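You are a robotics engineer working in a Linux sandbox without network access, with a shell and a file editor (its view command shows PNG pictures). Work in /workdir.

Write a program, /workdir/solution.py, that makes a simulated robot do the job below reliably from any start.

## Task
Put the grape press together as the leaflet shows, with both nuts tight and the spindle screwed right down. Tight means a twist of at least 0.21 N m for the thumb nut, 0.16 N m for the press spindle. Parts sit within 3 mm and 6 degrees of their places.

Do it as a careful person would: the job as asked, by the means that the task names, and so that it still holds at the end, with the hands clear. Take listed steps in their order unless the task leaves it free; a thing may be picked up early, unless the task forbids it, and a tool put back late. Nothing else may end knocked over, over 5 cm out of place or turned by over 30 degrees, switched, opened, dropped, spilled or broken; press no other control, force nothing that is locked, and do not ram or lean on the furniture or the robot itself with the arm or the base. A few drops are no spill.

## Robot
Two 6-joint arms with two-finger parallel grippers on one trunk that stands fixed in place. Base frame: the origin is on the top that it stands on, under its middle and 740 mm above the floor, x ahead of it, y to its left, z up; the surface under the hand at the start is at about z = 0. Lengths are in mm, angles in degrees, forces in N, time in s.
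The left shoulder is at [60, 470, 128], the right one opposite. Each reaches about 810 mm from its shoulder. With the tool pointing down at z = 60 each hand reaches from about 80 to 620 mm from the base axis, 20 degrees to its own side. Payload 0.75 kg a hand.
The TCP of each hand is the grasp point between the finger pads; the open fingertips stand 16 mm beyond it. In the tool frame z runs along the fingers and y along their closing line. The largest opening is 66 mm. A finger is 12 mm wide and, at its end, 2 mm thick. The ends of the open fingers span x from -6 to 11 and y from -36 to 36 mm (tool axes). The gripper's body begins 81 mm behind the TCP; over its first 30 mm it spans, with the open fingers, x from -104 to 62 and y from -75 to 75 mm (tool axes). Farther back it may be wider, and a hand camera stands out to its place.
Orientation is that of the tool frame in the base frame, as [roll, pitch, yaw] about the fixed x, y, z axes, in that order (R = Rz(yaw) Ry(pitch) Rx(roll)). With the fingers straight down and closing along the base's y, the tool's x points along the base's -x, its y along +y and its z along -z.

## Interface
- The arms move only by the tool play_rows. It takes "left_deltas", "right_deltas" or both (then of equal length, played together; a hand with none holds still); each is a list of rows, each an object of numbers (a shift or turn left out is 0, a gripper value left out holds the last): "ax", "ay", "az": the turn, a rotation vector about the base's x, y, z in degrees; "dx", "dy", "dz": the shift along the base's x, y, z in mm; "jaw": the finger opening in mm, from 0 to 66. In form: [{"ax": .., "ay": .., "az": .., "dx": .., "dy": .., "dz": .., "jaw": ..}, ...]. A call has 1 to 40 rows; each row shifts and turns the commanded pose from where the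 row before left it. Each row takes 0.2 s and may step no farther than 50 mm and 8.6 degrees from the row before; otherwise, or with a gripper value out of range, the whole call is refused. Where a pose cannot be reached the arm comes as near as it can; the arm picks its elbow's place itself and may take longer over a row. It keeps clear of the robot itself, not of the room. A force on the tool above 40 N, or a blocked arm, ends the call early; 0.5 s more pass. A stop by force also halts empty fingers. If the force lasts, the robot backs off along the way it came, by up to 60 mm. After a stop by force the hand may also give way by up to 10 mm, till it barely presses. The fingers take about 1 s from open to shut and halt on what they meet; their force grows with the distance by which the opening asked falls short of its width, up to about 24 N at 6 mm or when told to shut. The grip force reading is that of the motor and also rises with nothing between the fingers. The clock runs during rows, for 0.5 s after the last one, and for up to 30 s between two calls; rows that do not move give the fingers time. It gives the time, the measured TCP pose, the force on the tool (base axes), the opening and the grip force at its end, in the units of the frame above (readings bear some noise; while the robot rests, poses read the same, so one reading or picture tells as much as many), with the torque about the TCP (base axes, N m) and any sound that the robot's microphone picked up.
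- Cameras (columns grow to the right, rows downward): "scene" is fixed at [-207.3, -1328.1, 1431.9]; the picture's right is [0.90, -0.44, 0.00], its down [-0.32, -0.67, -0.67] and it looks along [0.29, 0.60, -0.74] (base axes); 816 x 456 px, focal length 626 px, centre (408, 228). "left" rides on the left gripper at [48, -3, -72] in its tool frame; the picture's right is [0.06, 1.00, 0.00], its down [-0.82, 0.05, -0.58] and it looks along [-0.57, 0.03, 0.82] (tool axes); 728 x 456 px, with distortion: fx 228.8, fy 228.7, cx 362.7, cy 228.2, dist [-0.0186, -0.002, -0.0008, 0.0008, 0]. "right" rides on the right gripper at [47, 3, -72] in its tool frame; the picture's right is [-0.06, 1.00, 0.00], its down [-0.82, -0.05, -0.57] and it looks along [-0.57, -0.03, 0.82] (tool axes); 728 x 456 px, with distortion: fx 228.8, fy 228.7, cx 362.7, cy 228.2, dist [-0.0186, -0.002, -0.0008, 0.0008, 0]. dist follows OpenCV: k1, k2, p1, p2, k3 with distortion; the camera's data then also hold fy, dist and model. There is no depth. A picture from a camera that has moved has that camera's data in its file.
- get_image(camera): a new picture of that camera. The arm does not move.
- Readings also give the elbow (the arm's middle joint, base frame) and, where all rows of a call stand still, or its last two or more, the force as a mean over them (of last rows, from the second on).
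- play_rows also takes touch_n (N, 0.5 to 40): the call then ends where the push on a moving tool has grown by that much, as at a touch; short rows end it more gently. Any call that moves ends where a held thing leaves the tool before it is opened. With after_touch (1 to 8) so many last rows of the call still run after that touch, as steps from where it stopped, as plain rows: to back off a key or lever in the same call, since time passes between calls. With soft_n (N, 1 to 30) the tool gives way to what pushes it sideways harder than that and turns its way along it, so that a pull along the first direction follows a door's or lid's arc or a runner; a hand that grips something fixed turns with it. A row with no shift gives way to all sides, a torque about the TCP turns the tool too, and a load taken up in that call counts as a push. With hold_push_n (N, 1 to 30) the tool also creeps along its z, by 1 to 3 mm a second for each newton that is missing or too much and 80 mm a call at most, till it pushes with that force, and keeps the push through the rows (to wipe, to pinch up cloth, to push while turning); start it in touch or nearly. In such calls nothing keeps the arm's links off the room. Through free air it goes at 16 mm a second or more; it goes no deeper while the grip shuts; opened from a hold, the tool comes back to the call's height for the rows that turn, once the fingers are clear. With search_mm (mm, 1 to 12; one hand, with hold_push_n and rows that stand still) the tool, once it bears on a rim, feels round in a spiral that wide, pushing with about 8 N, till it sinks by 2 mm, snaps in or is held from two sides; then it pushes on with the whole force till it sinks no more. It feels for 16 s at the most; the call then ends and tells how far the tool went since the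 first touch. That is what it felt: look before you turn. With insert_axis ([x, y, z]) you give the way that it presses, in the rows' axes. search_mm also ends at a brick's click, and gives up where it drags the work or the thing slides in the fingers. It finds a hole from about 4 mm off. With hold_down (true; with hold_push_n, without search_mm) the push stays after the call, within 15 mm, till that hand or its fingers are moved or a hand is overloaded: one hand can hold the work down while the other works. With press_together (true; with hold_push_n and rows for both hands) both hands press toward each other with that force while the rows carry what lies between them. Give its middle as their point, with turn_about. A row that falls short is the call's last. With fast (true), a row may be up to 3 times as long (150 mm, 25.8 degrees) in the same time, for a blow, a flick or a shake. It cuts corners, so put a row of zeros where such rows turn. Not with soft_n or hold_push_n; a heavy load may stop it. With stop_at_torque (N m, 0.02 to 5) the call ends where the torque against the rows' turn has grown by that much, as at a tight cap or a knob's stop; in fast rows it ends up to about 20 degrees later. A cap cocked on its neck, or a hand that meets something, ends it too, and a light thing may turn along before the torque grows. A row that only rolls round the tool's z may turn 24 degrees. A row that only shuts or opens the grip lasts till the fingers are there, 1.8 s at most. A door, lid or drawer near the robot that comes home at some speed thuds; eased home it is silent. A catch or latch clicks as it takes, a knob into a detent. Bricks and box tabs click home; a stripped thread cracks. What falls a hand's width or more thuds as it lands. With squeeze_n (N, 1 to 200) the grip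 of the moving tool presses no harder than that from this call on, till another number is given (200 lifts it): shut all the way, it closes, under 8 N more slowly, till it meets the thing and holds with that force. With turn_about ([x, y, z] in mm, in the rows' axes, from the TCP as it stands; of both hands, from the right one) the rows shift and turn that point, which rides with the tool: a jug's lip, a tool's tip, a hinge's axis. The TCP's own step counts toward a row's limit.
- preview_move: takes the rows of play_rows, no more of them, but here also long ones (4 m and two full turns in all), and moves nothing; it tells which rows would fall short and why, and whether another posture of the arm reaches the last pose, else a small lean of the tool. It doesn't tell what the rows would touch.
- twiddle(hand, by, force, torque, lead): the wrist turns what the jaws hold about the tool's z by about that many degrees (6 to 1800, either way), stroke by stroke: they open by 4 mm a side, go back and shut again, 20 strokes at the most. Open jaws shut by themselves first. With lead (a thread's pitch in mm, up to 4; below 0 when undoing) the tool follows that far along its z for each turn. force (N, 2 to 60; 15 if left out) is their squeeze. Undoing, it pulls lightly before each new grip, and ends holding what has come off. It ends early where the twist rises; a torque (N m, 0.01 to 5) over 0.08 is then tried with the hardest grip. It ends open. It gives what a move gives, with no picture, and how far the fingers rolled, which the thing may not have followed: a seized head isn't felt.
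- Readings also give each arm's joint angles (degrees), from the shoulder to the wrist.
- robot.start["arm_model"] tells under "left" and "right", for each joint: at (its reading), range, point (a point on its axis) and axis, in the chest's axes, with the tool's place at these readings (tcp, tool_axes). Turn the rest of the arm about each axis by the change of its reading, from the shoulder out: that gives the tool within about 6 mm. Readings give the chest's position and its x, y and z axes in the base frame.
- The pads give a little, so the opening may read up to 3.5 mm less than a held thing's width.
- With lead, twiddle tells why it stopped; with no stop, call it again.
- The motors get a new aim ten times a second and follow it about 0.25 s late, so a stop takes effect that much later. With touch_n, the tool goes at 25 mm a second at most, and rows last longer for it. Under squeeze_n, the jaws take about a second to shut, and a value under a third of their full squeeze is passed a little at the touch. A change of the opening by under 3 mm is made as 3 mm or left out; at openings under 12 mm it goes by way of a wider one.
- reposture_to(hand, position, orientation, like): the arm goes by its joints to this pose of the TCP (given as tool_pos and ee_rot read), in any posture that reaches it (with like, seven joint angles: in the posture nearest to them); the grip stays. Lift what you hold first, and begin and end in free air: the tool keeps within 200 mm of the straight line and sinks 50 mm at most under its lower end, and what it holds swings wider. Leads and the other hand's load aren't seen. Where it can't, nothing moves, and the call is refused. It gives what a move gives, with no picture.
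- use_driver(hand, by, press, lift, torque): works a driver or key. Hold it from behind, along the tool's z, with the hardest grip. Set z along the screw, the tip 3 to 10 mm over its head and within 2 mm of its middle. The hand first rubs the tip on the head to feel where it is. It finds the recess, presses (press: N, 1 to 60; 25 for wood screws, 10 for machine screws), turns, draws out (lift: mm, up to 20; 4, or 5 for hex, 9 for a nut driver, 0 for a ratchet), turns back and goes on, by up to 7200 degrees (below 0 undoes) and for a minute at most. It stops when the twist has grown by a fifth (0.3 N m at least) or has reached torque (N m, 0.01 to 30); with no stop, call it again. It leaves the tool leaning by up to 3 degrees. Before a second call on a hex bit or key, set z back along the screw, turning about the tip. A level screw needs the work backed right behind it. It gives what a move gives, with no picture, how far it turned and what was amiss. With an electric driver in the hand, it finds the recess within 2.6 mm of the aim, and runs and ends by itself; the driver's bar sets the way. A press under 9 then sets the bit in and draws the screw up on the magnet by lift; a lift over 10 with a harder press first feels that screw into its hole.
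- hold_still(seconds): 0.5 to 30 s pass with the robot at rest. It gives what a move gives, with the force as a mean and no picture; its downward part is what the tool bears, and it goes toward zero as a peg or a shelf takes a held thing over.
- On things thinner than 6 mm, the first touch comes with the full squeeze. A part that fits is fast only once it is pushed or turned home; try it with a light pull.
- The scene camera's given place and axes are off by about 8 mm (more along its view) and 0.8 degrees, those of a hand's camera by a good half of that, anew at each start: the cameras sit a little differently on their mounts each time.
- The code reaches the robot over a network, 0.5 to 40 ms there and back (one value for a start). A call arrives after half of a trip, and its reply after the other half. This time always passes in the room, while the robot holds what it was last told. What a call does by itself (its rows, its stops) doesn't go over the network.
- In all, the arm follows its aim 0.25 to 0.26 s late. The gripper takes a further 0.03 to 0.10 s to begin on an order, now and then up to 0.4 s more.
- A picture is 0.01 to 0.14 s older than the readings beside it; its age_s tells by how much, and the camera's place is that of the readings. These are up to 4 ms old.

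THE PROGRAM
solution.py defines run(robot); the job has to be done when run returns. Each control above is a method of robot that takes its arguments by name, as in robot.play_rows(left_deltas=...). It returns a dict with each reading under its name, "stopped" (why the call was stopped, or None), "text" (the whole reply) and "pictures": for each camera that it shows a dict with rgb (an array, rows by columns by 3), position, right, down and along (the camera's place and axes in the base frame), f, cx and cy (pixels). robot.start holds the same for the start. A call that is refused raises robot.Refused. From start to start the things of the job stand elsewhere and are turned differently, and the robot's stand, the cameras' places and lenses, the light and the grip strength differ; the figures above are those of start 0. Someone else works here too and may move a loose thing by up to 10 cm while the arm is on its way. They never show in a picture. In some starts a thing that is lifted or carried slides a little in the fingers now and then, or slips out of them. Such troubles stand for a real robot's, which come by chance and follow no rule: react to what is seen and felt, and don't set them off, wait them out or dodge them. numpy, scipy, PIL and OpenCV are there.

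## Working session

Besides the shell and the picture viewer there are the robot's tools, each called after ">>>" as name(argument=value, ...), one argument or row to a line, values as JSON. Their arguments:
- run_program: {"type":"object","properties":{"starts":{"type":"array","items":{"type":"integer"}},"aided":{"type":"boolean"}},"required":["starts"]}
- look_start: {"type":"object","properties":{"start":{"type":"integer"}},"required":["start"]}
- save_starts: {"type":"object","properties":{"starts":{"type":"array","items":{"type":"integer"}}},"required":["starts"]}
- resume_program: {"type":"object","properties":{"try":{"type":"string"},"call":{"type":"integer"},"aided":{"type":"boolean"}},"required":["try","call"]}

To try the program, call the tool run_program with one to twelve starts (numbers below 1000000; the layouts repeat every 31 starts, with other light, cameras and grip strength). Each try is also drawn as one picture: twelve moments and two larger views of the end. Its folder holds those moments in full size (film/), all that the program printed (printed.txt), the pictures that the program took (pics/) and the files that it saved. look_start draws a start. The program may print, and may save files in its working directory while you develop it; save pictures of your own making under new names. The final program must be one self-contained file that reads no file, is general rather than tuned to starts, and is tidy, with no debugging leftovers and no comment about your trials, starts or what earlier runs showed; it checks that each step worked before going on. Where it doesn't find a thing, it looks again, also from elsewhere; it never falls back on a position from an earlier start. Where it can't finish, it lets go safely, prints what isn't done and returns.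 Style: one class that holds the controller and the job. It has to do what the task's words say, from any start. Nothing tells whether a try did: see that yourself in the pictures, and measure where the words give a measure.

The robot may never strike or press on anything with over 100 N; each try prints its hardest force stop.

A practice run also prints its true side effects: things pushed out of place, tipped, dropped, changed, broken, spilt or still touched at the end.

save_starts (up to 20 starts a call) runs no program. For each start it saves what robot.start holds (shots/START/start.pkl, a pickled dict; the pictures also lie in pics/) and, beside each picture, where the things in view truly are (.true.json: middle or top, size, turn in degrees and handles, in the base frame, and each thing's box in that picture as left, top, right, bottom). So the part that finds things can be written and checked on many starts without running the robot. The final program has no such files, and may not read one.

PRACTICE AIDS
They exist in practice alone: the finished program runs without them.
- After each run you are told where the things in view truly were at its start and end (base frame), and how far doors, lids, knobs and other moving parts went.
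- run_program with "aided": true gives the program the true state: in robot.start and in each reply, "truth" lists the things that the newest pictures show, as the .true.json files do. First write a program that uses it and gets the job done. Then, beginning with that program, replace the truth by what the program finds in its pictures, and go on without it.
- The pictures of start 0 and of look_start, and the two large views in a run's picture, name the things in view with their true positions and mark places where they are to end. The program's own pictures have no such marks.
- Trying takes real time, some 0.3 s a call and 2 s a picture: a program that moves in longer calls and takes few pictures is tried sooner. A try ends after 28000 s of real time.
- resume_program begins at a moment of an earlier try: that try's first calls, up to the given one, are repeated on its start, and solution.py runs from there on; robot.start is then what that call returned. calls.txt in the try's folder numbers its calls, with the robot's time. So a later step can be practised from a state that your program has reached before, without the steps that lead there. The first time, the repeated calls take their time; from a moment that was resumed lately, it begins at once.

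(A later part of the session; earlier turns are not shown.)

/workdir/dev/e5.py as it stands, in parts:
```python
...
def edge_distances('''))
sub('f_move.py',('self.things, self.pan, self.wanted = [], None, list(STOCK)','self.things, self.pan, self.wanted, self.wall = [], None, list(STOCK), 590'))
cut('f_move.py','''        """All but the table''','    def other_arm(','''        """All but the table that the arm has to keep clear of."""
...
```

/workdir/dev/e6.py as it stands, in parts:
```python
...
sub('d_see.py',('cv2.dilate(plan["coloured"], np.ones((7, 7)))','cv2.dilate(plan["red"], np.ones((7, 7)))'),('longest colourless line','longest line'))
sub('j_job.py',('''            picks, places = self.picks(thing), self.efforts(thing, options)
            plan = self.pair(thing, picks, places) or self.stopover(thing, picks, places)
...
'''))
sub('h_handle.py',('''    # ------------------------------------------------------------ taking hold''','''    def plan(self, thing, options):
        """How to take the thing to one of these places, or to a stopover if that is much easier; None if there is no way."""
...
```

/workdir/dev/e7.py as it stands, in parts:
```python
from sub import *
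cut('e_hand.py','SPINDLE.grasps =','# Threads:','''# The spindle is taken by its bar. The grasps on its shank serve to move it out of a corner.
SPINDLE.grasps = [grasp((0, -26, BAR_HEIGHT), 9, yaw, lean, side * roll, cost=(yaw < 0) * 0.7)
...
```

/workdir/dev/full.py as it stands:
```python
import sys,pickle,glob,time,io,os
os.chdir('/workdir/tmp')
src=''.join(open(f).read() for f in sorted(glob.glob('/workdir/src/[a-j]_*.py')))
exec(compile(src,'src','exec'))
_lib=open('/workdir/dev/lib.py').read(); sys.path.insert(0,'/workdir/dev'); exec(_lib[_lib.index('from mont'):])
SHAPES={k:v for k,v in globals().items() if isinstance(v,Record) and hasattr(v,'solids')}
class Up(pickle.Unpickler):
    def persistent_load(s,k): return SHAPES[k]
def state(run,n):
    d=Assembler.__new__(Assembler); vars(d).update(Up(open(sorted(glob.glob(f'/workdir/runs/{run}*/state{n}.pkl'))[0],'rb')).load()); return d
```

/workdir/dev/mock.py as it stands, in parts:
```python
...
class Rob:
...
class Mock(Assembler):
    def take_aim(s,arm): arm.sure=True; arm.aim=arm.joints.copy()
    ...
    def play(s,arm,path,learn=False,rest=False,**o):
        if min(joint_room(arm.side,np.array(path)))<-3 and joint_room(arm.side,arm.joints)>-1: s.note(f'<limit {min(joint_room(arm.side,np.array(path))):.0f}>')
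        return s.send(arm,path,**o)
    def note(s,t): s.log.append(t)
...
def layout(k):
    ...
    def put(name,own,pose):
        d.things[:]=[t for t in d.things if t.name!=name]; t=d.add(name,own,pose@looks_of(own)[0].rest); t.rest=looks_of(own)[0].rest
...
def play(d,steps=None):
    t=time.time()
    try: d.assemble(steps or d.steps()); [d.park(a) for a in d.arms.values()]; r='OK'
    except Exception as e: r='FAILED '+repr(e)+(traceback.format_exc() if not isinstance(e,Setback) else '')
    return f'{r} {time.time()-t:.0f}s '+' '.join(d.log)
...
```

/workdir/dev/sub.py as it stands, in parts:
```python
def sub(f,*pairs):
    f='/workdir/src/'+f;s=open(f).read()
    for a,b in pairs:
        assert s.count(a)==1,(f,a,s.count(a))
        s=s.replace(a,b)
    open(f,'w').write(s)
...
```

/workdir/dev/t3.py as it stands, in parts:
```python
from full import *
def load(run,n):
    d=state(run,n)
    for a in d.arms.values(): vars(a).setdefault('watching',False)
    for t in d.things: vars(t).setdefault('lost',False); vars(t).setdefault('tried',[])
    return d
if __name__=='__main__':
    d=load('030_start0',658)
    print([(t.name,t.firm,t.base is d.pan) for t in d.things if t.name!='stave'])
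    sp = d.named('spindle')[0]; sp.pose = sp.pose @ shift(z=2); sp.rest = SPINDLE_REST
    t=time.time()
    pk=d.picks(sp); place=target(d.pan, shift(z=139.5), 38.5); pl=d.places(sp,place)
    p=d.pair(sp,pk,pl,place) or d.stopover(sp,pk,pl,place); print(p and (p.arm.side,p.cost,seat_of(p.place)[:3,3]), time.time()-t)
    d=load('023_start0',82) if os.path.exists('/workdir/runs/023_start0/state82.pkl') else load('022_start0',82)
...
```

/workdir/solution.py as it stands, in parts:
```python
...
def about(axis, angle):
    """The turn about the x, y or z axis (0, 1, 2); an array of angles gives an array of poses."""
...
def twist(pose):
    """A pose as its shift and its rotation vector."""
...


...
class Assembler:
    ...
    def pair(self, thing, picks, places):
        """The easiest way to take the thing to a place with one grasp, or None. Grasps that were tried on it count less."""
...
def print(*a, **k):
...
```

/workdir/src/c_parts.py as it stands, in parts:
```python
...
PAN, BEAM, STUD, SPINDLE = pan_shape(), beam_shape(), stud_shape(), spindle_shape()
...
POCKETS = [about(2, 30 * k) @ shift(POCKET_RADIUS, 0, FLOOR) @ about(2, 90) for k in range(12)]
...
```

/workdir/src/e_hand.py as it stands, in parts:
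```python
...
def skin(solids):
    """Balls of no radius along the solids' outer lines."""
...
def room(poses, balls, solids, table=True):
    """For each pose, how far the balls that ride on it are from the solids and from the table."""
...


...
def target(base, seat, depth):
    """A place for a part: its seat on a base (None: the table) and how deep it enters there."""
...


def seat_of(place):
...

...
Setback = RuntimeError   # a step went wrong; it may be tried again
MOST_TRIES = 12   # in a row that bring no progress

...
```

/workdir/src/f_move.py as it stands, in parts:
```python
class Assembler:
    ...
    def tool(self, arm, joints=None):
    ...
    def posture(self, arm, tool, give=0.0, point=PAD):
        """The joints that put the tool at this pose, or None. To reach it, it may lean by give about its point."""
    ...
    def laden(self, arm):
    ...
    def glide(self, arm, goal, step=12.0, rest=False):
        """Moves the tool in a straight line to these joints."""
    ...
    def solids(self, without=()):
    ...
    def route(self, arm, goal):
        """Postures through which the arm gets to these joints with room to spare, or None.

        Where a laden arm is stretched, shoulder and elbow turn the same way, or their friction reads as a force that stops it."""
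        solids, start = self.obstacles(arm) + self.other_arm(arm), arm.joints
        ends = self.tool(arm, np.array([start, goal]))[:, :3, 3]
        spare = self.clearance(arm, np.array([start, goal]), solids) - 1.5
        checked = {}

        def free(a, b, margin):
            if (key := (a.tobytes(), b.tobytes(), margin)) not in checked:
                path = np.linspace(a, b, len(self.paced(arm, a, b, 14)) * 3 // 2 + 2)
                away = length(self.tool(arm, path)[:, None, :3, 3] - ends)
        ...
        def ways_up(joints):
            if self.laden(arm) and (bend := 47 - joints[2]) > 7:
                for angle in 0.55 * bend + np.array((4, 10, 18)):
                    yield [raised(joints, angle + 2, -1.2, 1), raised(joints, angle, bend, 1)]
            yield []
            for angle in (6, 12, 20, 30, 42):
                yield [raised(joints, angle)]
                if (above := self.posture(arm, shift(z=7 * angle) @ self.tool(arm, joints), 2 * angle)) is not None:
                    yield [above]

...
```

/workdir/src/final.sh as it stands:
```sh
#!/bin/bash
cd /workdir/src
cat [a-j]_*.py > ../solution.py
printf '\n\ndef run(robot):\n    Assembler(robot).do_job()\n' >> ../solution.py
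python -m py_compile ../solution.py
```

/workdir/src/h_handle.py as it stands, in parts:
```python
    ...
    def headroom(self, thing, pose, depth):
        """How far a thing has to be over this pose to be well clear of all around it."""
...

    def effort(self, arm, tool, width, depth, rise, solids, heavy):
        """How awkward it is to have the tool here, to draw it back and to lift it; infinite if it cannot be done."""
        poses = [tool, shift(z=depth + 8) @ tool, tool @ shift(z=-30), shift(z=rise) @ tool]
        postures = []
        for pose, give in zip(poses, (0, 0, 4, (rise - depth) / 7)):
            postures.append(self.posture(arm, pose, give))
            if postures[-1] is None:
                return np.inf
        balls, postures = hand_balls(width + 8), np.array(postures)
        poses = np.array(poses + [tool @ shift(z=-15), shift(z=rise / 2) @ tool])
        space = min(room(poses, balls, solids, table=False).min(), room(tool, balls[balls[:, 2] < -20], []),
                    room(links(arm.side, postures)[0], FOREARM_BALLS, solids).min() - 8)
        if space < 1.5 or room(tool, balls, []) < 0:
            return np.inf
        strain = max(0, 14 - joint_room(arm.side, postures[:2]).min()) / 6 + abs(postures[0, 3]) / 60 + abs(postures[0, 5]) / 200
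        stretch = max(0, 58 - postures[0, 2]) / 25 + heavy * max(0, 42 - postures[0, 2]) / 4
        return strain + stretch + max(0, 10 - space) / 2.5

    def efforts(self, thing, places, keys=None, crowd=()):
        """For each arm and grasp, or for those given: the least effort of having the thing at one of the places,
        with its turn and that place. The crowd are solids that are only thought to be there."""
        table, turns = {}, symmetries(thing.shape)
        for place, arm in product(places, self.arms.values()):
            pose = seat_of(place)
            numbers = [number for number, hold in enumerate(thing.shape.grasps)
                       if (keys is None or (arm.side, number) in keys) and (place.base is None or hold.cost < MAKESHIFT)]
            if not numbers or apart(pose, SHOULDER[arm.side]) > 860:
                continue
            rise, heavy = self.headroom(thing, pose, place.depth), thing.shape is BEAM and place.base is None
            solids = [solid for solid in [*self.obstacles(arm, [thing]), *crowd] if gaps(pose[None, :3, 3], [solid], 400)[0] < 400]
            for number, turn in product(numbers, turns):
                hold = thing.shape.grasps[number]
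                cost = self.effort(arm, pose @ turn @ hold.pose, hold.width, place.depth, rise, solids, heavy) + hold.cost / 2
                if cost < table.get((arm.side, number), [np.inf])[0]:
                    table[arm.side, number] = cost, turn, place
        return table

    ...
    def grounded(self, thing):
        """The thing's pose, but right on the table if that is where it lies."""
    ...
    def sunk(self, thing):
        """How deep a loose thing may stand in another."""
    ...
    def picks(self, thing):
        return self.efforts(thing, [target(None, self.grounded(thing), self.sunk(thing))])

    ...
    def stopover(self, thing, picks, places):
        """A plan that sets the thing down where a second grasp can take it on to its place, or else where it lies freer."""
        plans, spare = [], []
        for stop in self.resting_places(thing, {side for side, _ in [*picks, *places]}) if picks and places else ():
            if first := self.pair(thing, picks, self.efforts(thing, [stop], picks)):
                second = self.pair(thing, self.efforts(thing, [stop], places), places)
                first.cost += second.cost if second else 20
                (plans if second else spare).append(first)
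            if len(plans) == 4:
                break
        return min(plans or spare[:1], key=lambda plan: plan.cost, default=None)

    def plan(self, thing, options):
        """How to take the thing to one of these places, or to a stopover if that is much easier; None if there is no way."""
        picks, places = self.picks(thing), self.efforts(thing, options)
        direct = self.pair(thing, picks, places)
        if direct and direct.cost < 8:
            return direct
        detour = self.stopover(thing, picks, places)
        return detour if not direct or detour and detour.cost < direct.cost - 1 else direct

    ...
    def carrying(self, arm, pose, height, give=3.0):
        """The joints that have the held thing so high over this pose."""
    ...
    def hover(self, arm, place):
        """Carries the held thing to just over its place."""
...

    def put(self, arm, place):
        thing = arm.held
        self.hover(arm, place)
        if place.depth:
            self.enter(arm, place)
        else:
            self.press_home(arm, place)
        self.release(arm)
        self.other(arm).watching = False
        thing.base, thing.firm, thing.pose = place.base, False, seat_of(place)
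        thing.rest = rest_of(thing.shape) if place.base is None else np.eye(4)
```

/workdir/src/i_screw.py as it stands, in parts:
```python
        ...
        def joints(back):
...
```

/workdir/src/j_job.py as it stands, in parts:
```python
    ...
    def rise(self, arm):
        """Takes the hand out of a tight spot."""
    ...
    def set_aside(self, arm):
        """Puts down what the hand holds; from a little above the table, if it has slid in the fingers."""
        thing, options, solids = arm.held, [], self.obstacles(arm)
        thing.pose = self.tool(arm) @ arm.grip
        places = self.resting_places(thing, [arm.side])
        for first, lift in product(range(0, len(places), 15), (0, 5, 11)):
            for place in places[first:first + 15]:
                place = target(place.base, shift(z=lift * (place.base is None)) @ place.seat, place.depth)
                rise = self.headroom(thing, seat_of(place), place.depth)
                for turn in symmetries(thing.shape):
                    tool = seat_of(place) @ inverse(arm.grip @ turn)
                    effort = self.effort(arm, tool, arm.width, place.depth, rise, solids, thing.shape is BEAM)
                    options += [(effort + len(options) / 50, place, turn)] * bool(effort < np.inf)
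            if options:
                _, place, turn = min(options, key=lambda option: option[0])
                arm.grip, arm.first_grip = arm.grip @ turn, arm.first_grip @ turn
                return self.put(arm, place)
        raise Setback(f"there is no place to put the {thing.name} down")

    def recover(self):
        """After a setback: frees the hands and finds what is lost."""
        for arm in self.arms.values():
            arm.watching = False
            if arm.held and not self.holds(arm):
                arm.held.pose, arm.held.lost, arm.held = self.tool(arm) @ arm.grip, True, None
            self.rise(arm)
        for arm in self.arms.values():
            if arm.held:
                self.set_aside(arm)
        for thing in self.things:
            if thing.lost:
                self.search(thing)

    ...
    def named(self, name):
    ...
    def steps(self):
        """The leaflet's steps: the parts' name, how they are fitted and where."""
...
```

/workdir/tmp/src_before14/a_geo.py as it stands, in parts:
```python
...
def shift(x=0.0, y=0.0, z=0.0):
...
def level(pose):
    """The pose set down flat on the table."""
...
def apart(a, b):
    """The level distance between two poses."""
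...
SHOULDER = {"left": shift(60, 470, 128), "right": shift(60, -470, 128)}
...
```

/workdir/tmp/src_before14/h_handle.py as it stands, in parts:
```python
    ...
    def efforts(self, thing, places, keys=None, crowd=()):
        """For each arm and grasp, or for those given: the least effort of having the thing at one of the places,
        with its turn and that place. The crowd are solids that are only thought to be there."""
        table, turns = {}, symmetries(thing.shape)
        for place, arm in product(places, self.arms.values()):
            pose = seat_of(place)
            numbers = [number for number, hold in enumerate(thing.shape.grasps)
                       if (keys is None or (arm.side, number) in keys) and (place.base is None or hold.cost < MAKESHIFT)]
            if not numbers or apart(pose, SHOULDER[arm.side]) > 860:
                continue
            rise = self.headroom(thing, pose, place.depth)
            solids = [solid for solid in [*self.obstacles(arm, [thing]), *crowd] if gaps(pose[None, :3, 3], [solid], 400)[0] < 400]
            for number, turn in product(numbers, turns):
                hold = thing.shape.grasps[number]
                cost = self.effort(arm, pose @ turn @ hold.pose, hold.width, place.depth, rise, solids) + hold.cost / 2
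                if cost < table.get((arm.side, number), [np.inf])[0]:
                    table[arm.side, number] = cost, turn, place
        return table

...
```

```bash
cd /workdir; cp -r src tmp/src_before15; cd dev; grep -n "def level" -A4 ../src/a_geo.py; grep -n "def rest_of" -A3 ../src/*.py; grep -n "def put\|def recover\|def set_aside" -A3 ../src/x_dev.py; python - <<'E'
from sub import sub
sub('f_move.py',
("""        \"\"\"Postures through which the arm gets to these joints with room to spare, or None.

        Where a laden arm is stretched, shoulder and elbow turn the same way, or their friction reads as a force that stops it.\"\"\"
""","""        \"\"\"Postures through which the arm gets to these joints with room to spare, or None.

        A stretched arm raises a load before it bends, or the friction of shoulder and elbow adds up to a force that stops it.\"\"\"
"""),
("""            if self.laden(arm) and (bend := 47 - joints[2]) > 7:
""","""            if joints is start and self.laden(arm) and (bend := 47 - joints[2]) > 7:
"""))
sub('h_handle.py',
("""    def effort(self, arm, tool, width, depth, rise, solids, heavy):
        \"\"\"How awkward it is to have the tool here, to draw it back and to lift it; infinite if it cannot be done.\"\"\"
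""","""    def effort(self, arm, tool, width, depth, rise, solids, bend):
        \"\"\"How awkward it is to have the tool here, to draw it back and to lift it; infinite if it cannot be done.

        The elbow should have this bend at least.\"\"\"
"""),
("""heavy * max(0, 42 - postures[0, 2]) / 4""","""max(0, bend - postures[0, 2]) / 2.5"""),
("""    def efforts(self, thing, places, keys=None, crowd=()):
""","""    def efforts(self, thing, places, keys=None, crowd=(), lifting=False):
"""),
("""            rise, heavy = self.headroom(thing, pose, place.depth), thing.shape is BEAM and place.base is None
""","""            rise = self.headroom(thing, pose, place.depth)
            bend = 0 if thing.shape is not BEAM or place.base else BEND_TO_LIFT if lifting else BEND_TO_LOWER
"""),
("""place.depth, rise, solids, heavy) + hold.cost / 2""","""place.depth, rise, solids, bend) + hold.cost / 2"""),
("""[target(None, self.grounded(thing), self.sunk(thing))])""","""[target(None, self.grounded(thing), self.sunk(thing))], lifting=True)"""),
("""self.efforts(thing, [stop], places), places)""","""self.efforts(thing, [stop], places, lifting=True), places)"""),
("""            if len(plans) == 4:
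""","""            if len(plans) == (10 if thing.shape is BEAM else 4):
"""),
("""        if direct and direct.cost < 8:
""","""        if direct and direct.cost < (6 if thing.shape is BEAM else 8):
"""),
("""    def put(self, arm, place):
        thing = arm.held
        self.hover(arm, place)
        if place.depth:
""","""    def put(self, arm, place):
        self.hover(arm, place)
        self.lower(arm, place)

    def lower(self, arm, place):
        thing = arm.held
        if place.depth:
"""))
sub('j_job.py',
("""rise, solids, thing.shape is BEAM)""","""rise, solids, BEND_TO_LOWER * (thing.shape is BEAM))"""),
("""    def recover(self):
""","""    def put_back(self, arm):
        \"\"\"Lowers the beam onto the table right below it, if the arm was stopped because it is too stretched to raise it.\"\"\"
        beam, pose = arm.held, self.tool(arm) @ arm.grip
        way = np.array([shift(z=height) @ level(pose) for height in np.linspace(0, pose[2, 3], 5)])
        if not arm.sure and arm.joints[2] < 44 and pose[2, 3] < 80 and room(
                way, skin(BEAM.solids), self.solids([beam]), table=False).min() > 2:
            beam.tried += 2 * beam.tried[-1:]
            self.take_aim(arm)
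            self.glide(arm, self.carrying(arm, level(pose), 8, 5), 7)
            self.lower(arm, target(None, level(pose), 0))

    def recover(self):
"""),
("""True, None
            self.rise(arm)
""","""True, None
            if arm.held and arm.held.shape is BEAM:
                self.put_back(arm)
            self.rise(arm)
"""))
sub('e_hand.py',("""MOST_TRIES = 12""","""BEND_TO_LIFT, BEND_TO_LOWER = 53, 38   # of the elbow, for the heavy beam
MOST_TRIES = 12"""))
E
cat > bm.py <<'E'
from mock import *
class Refused(Exception): pass
def ready(d):
    for t,p in list(zip(d.named('stave'),POCKETS))+[(d.named('hoop')[0],shift(z=100)),(d.named('pressing plate')[0],shift(z=40.5)),(d.named('drain board')[0],shift(z=24))]:
        t.base,t.firm,t.pose=d.pan,True,d.pan.pose@p
    pick=d.pick
    def spy(p):
        T=p.thing.pose@p.turn@p.hold; q=d.posture(p.arm,T); e=d.posture(p.arm,seat_of(p.place)@p.hold)
        d.note(f'[{q[2]:.0f}/{apart(T,SHOULDER[p.arm.side]):.0f}->{e[2]:.0f}]'); pick(p)
    d.pick=spy; return d
import builtins; P=print; builtins.print=lambda *a,**k:None
for k in map(int,sys.argv[1:]):
    if k>=23:
        d=load('051_start23',101); d.__class__=Mock; d.robot=Rob(); d.log=[]; d.mishaps=(Setback,Rob.Refused); d.random=np.random.default_rng(k)
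    else: d=layout(k)
    d=ready(d); P(k,play(d,d.steps()[4:5]),flush=True)
E
(timeout 280 python bm.py 0 1 2 3 4 5 6 8 9 > ../tmp/m1.txt 2>&1 &); timeout 280 python bm.py 10 11 12 13 14 23 24 25 26; sleep 5; cat ../tmp/m1.txt
```

```text
63:def level(pose):
64-    """The pose set down flat on the table."""
65-    return shift(*pose[:2, 3]) @ about(2, heading(pose[:, 0]))
66-
67-
../src/e_hand.py:125:def rest_of(own):
../src/e_hand.py-126-    """The pose in which a shape is put down on the table."""
../src/e_hand.py-127-    return SPINDLE_REST if own is SPINDLE else np.eye(4)
../src/e_hand.py-128-
69:    def recover(s):
70-        say(s.robot.n, 'RECOVER'); s.mark('trouble'); s.scene()
71-        super().recover(); s.mark('recovered')
72-    def scene(s, *names):
10 OK 0s [126/322->53] bea.l32/10:2
11 OK 0s [113/370->67] bea.l32/1:0
12 OK 12s [150/182->98] bea.l32/12:10> [54/623->77] bea.r32/25:8
13 OK 0s [109/468->57] bea.l32/24:2
14 OK 0s [140/238->47] bea.l32/24:5
23 OK 2s [74/506->52] bea.l32/1:5> [50/632->80] bea.r32/24:5
24 OK 3s [74/506->60] bea.l32/1:6> [54/679->76] bea.r32/36:6
25 OK 2s [74/506->52] bea.l32/1:5> [50/632->80] bea.r32/24:5
26 OK 2s [74/506->78] bea.l32/1:2> [57/552->93] bea.r32/0:1
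0 OK 1s [108/493->67] bea.l32/29:7> [119/349->66] bea.r32/0:2
1 OK 2s [93/338->74] bea.l32/36:8> [118/355->71] bea.r32/0:2
2 OK 0s [124/322->60] bea.l32/0:1
3 OK 0s [127/310->68] bea.l32/1:0
4 OK 0s [124/397->51] bea.l32/20:2
5 OK 0s [123/363->62] bea.l32/10:1
6 OK 7s [110/482->38] bea.l32/30:10> [55/614->86] bea.r32/25:4
8 OK 2s [137/264->77] bea.l32/2:2> [57/588->69] bea.r32/10:1
9 OK 2s [133/273->81] bea.l32/1:5> [76/504->92] bea.r32/0:3
```

```bash
cd /workdir/dev; cat > pb.py <<'E'
from mock import *
class Refused(Exception): pass
d=load('051_start23',101); d.__class__=Mock; d.robot=Rob(); d.log=[]; d.mishaps=(Setback,Rob.Refused)
beam=d.named('beam')[0]; beam.pose=shift(413,100)@about(2,-81); hoop=d.named('hoop')[0]; hoop.base,hoop.firm,hoop.pose=d.pan,True,d.pan.pose@shift(z=38)
picks,places=d.picks(beam),d.efforts(beam,[target(d.pan,shift(z=150),38)]); p=d.pair(beam,{('right',3):picks['right',3]},places); d.pick(p)
print(p.arm.joints, twist(d.tool(p.arm)@p.arm.grip)); p.arm.sure=False; d.recover(); print(p.arm.held, twist(beam.pose), beam.tried, d.log)
print(play(d,d.steps()[4:5]))
E
timeout 100 python pb.py; (timeout 200 python mock.py 0 > ../tmp/m1.txt 2>&1 &); timeout 200 python mock.py 12 | tail -1 | sed 's/sta\.[lr][0-9]*\/[0-9]*:[0-9]*>\? //g'; sleep 3; tail -1 ../tmp/m1.txt | sed 's/sta\.[lr][0-9]*\/[0-9]*:[0-9]*>\? //g'; cd ../src; ./final.sh; cd ..; python -m pyflakes solution.py 2>&1 | head; awk 'length>135' solution.py | wc -l; wc -l solution.py; sed -n 1,22p solution.py
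```

```text
[ 51.  58.  32.  28.  65. -56.] [414. 102.  37.   0.  -4.  99.]
None [414. 102.   0.   0.   0.  99.] [('right', 3), ('right', 3), ('right', 3)] ['bea.r32/30:17', '!!']
Fitted: 1 x beam.
OK 4s bea.r32/30:17 !! bea.l32/0:7> bea.r32/36:6
12 OK 54s dra.r17/3:0 hoo.l19/1:3 pre.r34/0:0 bea.l32/12:10> bea.r32/25:8 thu.l30/42:6 Sr14 thu.l30/36:3 Sr0 spi.r9/38:2 Sr2
0 OK 46s dra.r17/2:0 hoo.l19/30:5 pre.r34/1:0 bea.l32/24:6> bea.r32/0:2 thu.l30/19:2 Sr16 thu.l30/24:7> thu.r30/10:3 Sr0 spi.r9/31:9> spi.r9/24:4 Sr0
python3.13: No module named pyflakes
5
2217 solution.py
"""Puts the grape press together with two arms, guided by the hand cameras.

Lengths are in mm and angles in degrees. A pose is a 4x4 matrix, in the base frame unless said otherwise.
"""
from contextlib import suppress
from functools import cache
from itertools import chain, product
from types import SimpleNamespace as Record

import cv2
import numpy as np
from scipy.optimize import least_squares, linear_sum_assignment
from scipy.spatial.transform import Rotation


# ---------------------------------------------------------------- poses

def frame(place=(0, 0, 0), turn=(0, 0, 0)):
    pose = np.eye(4)
    pose[:3, :3] = cv2.Rodrigues(np.radians(np.array(turn, float)))[0]
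    pose[:3, 3] = place
    return pose
```

```bash
cd /workdir; cp solution.py tmp/solution_053.py
```

```text
(no output)
```

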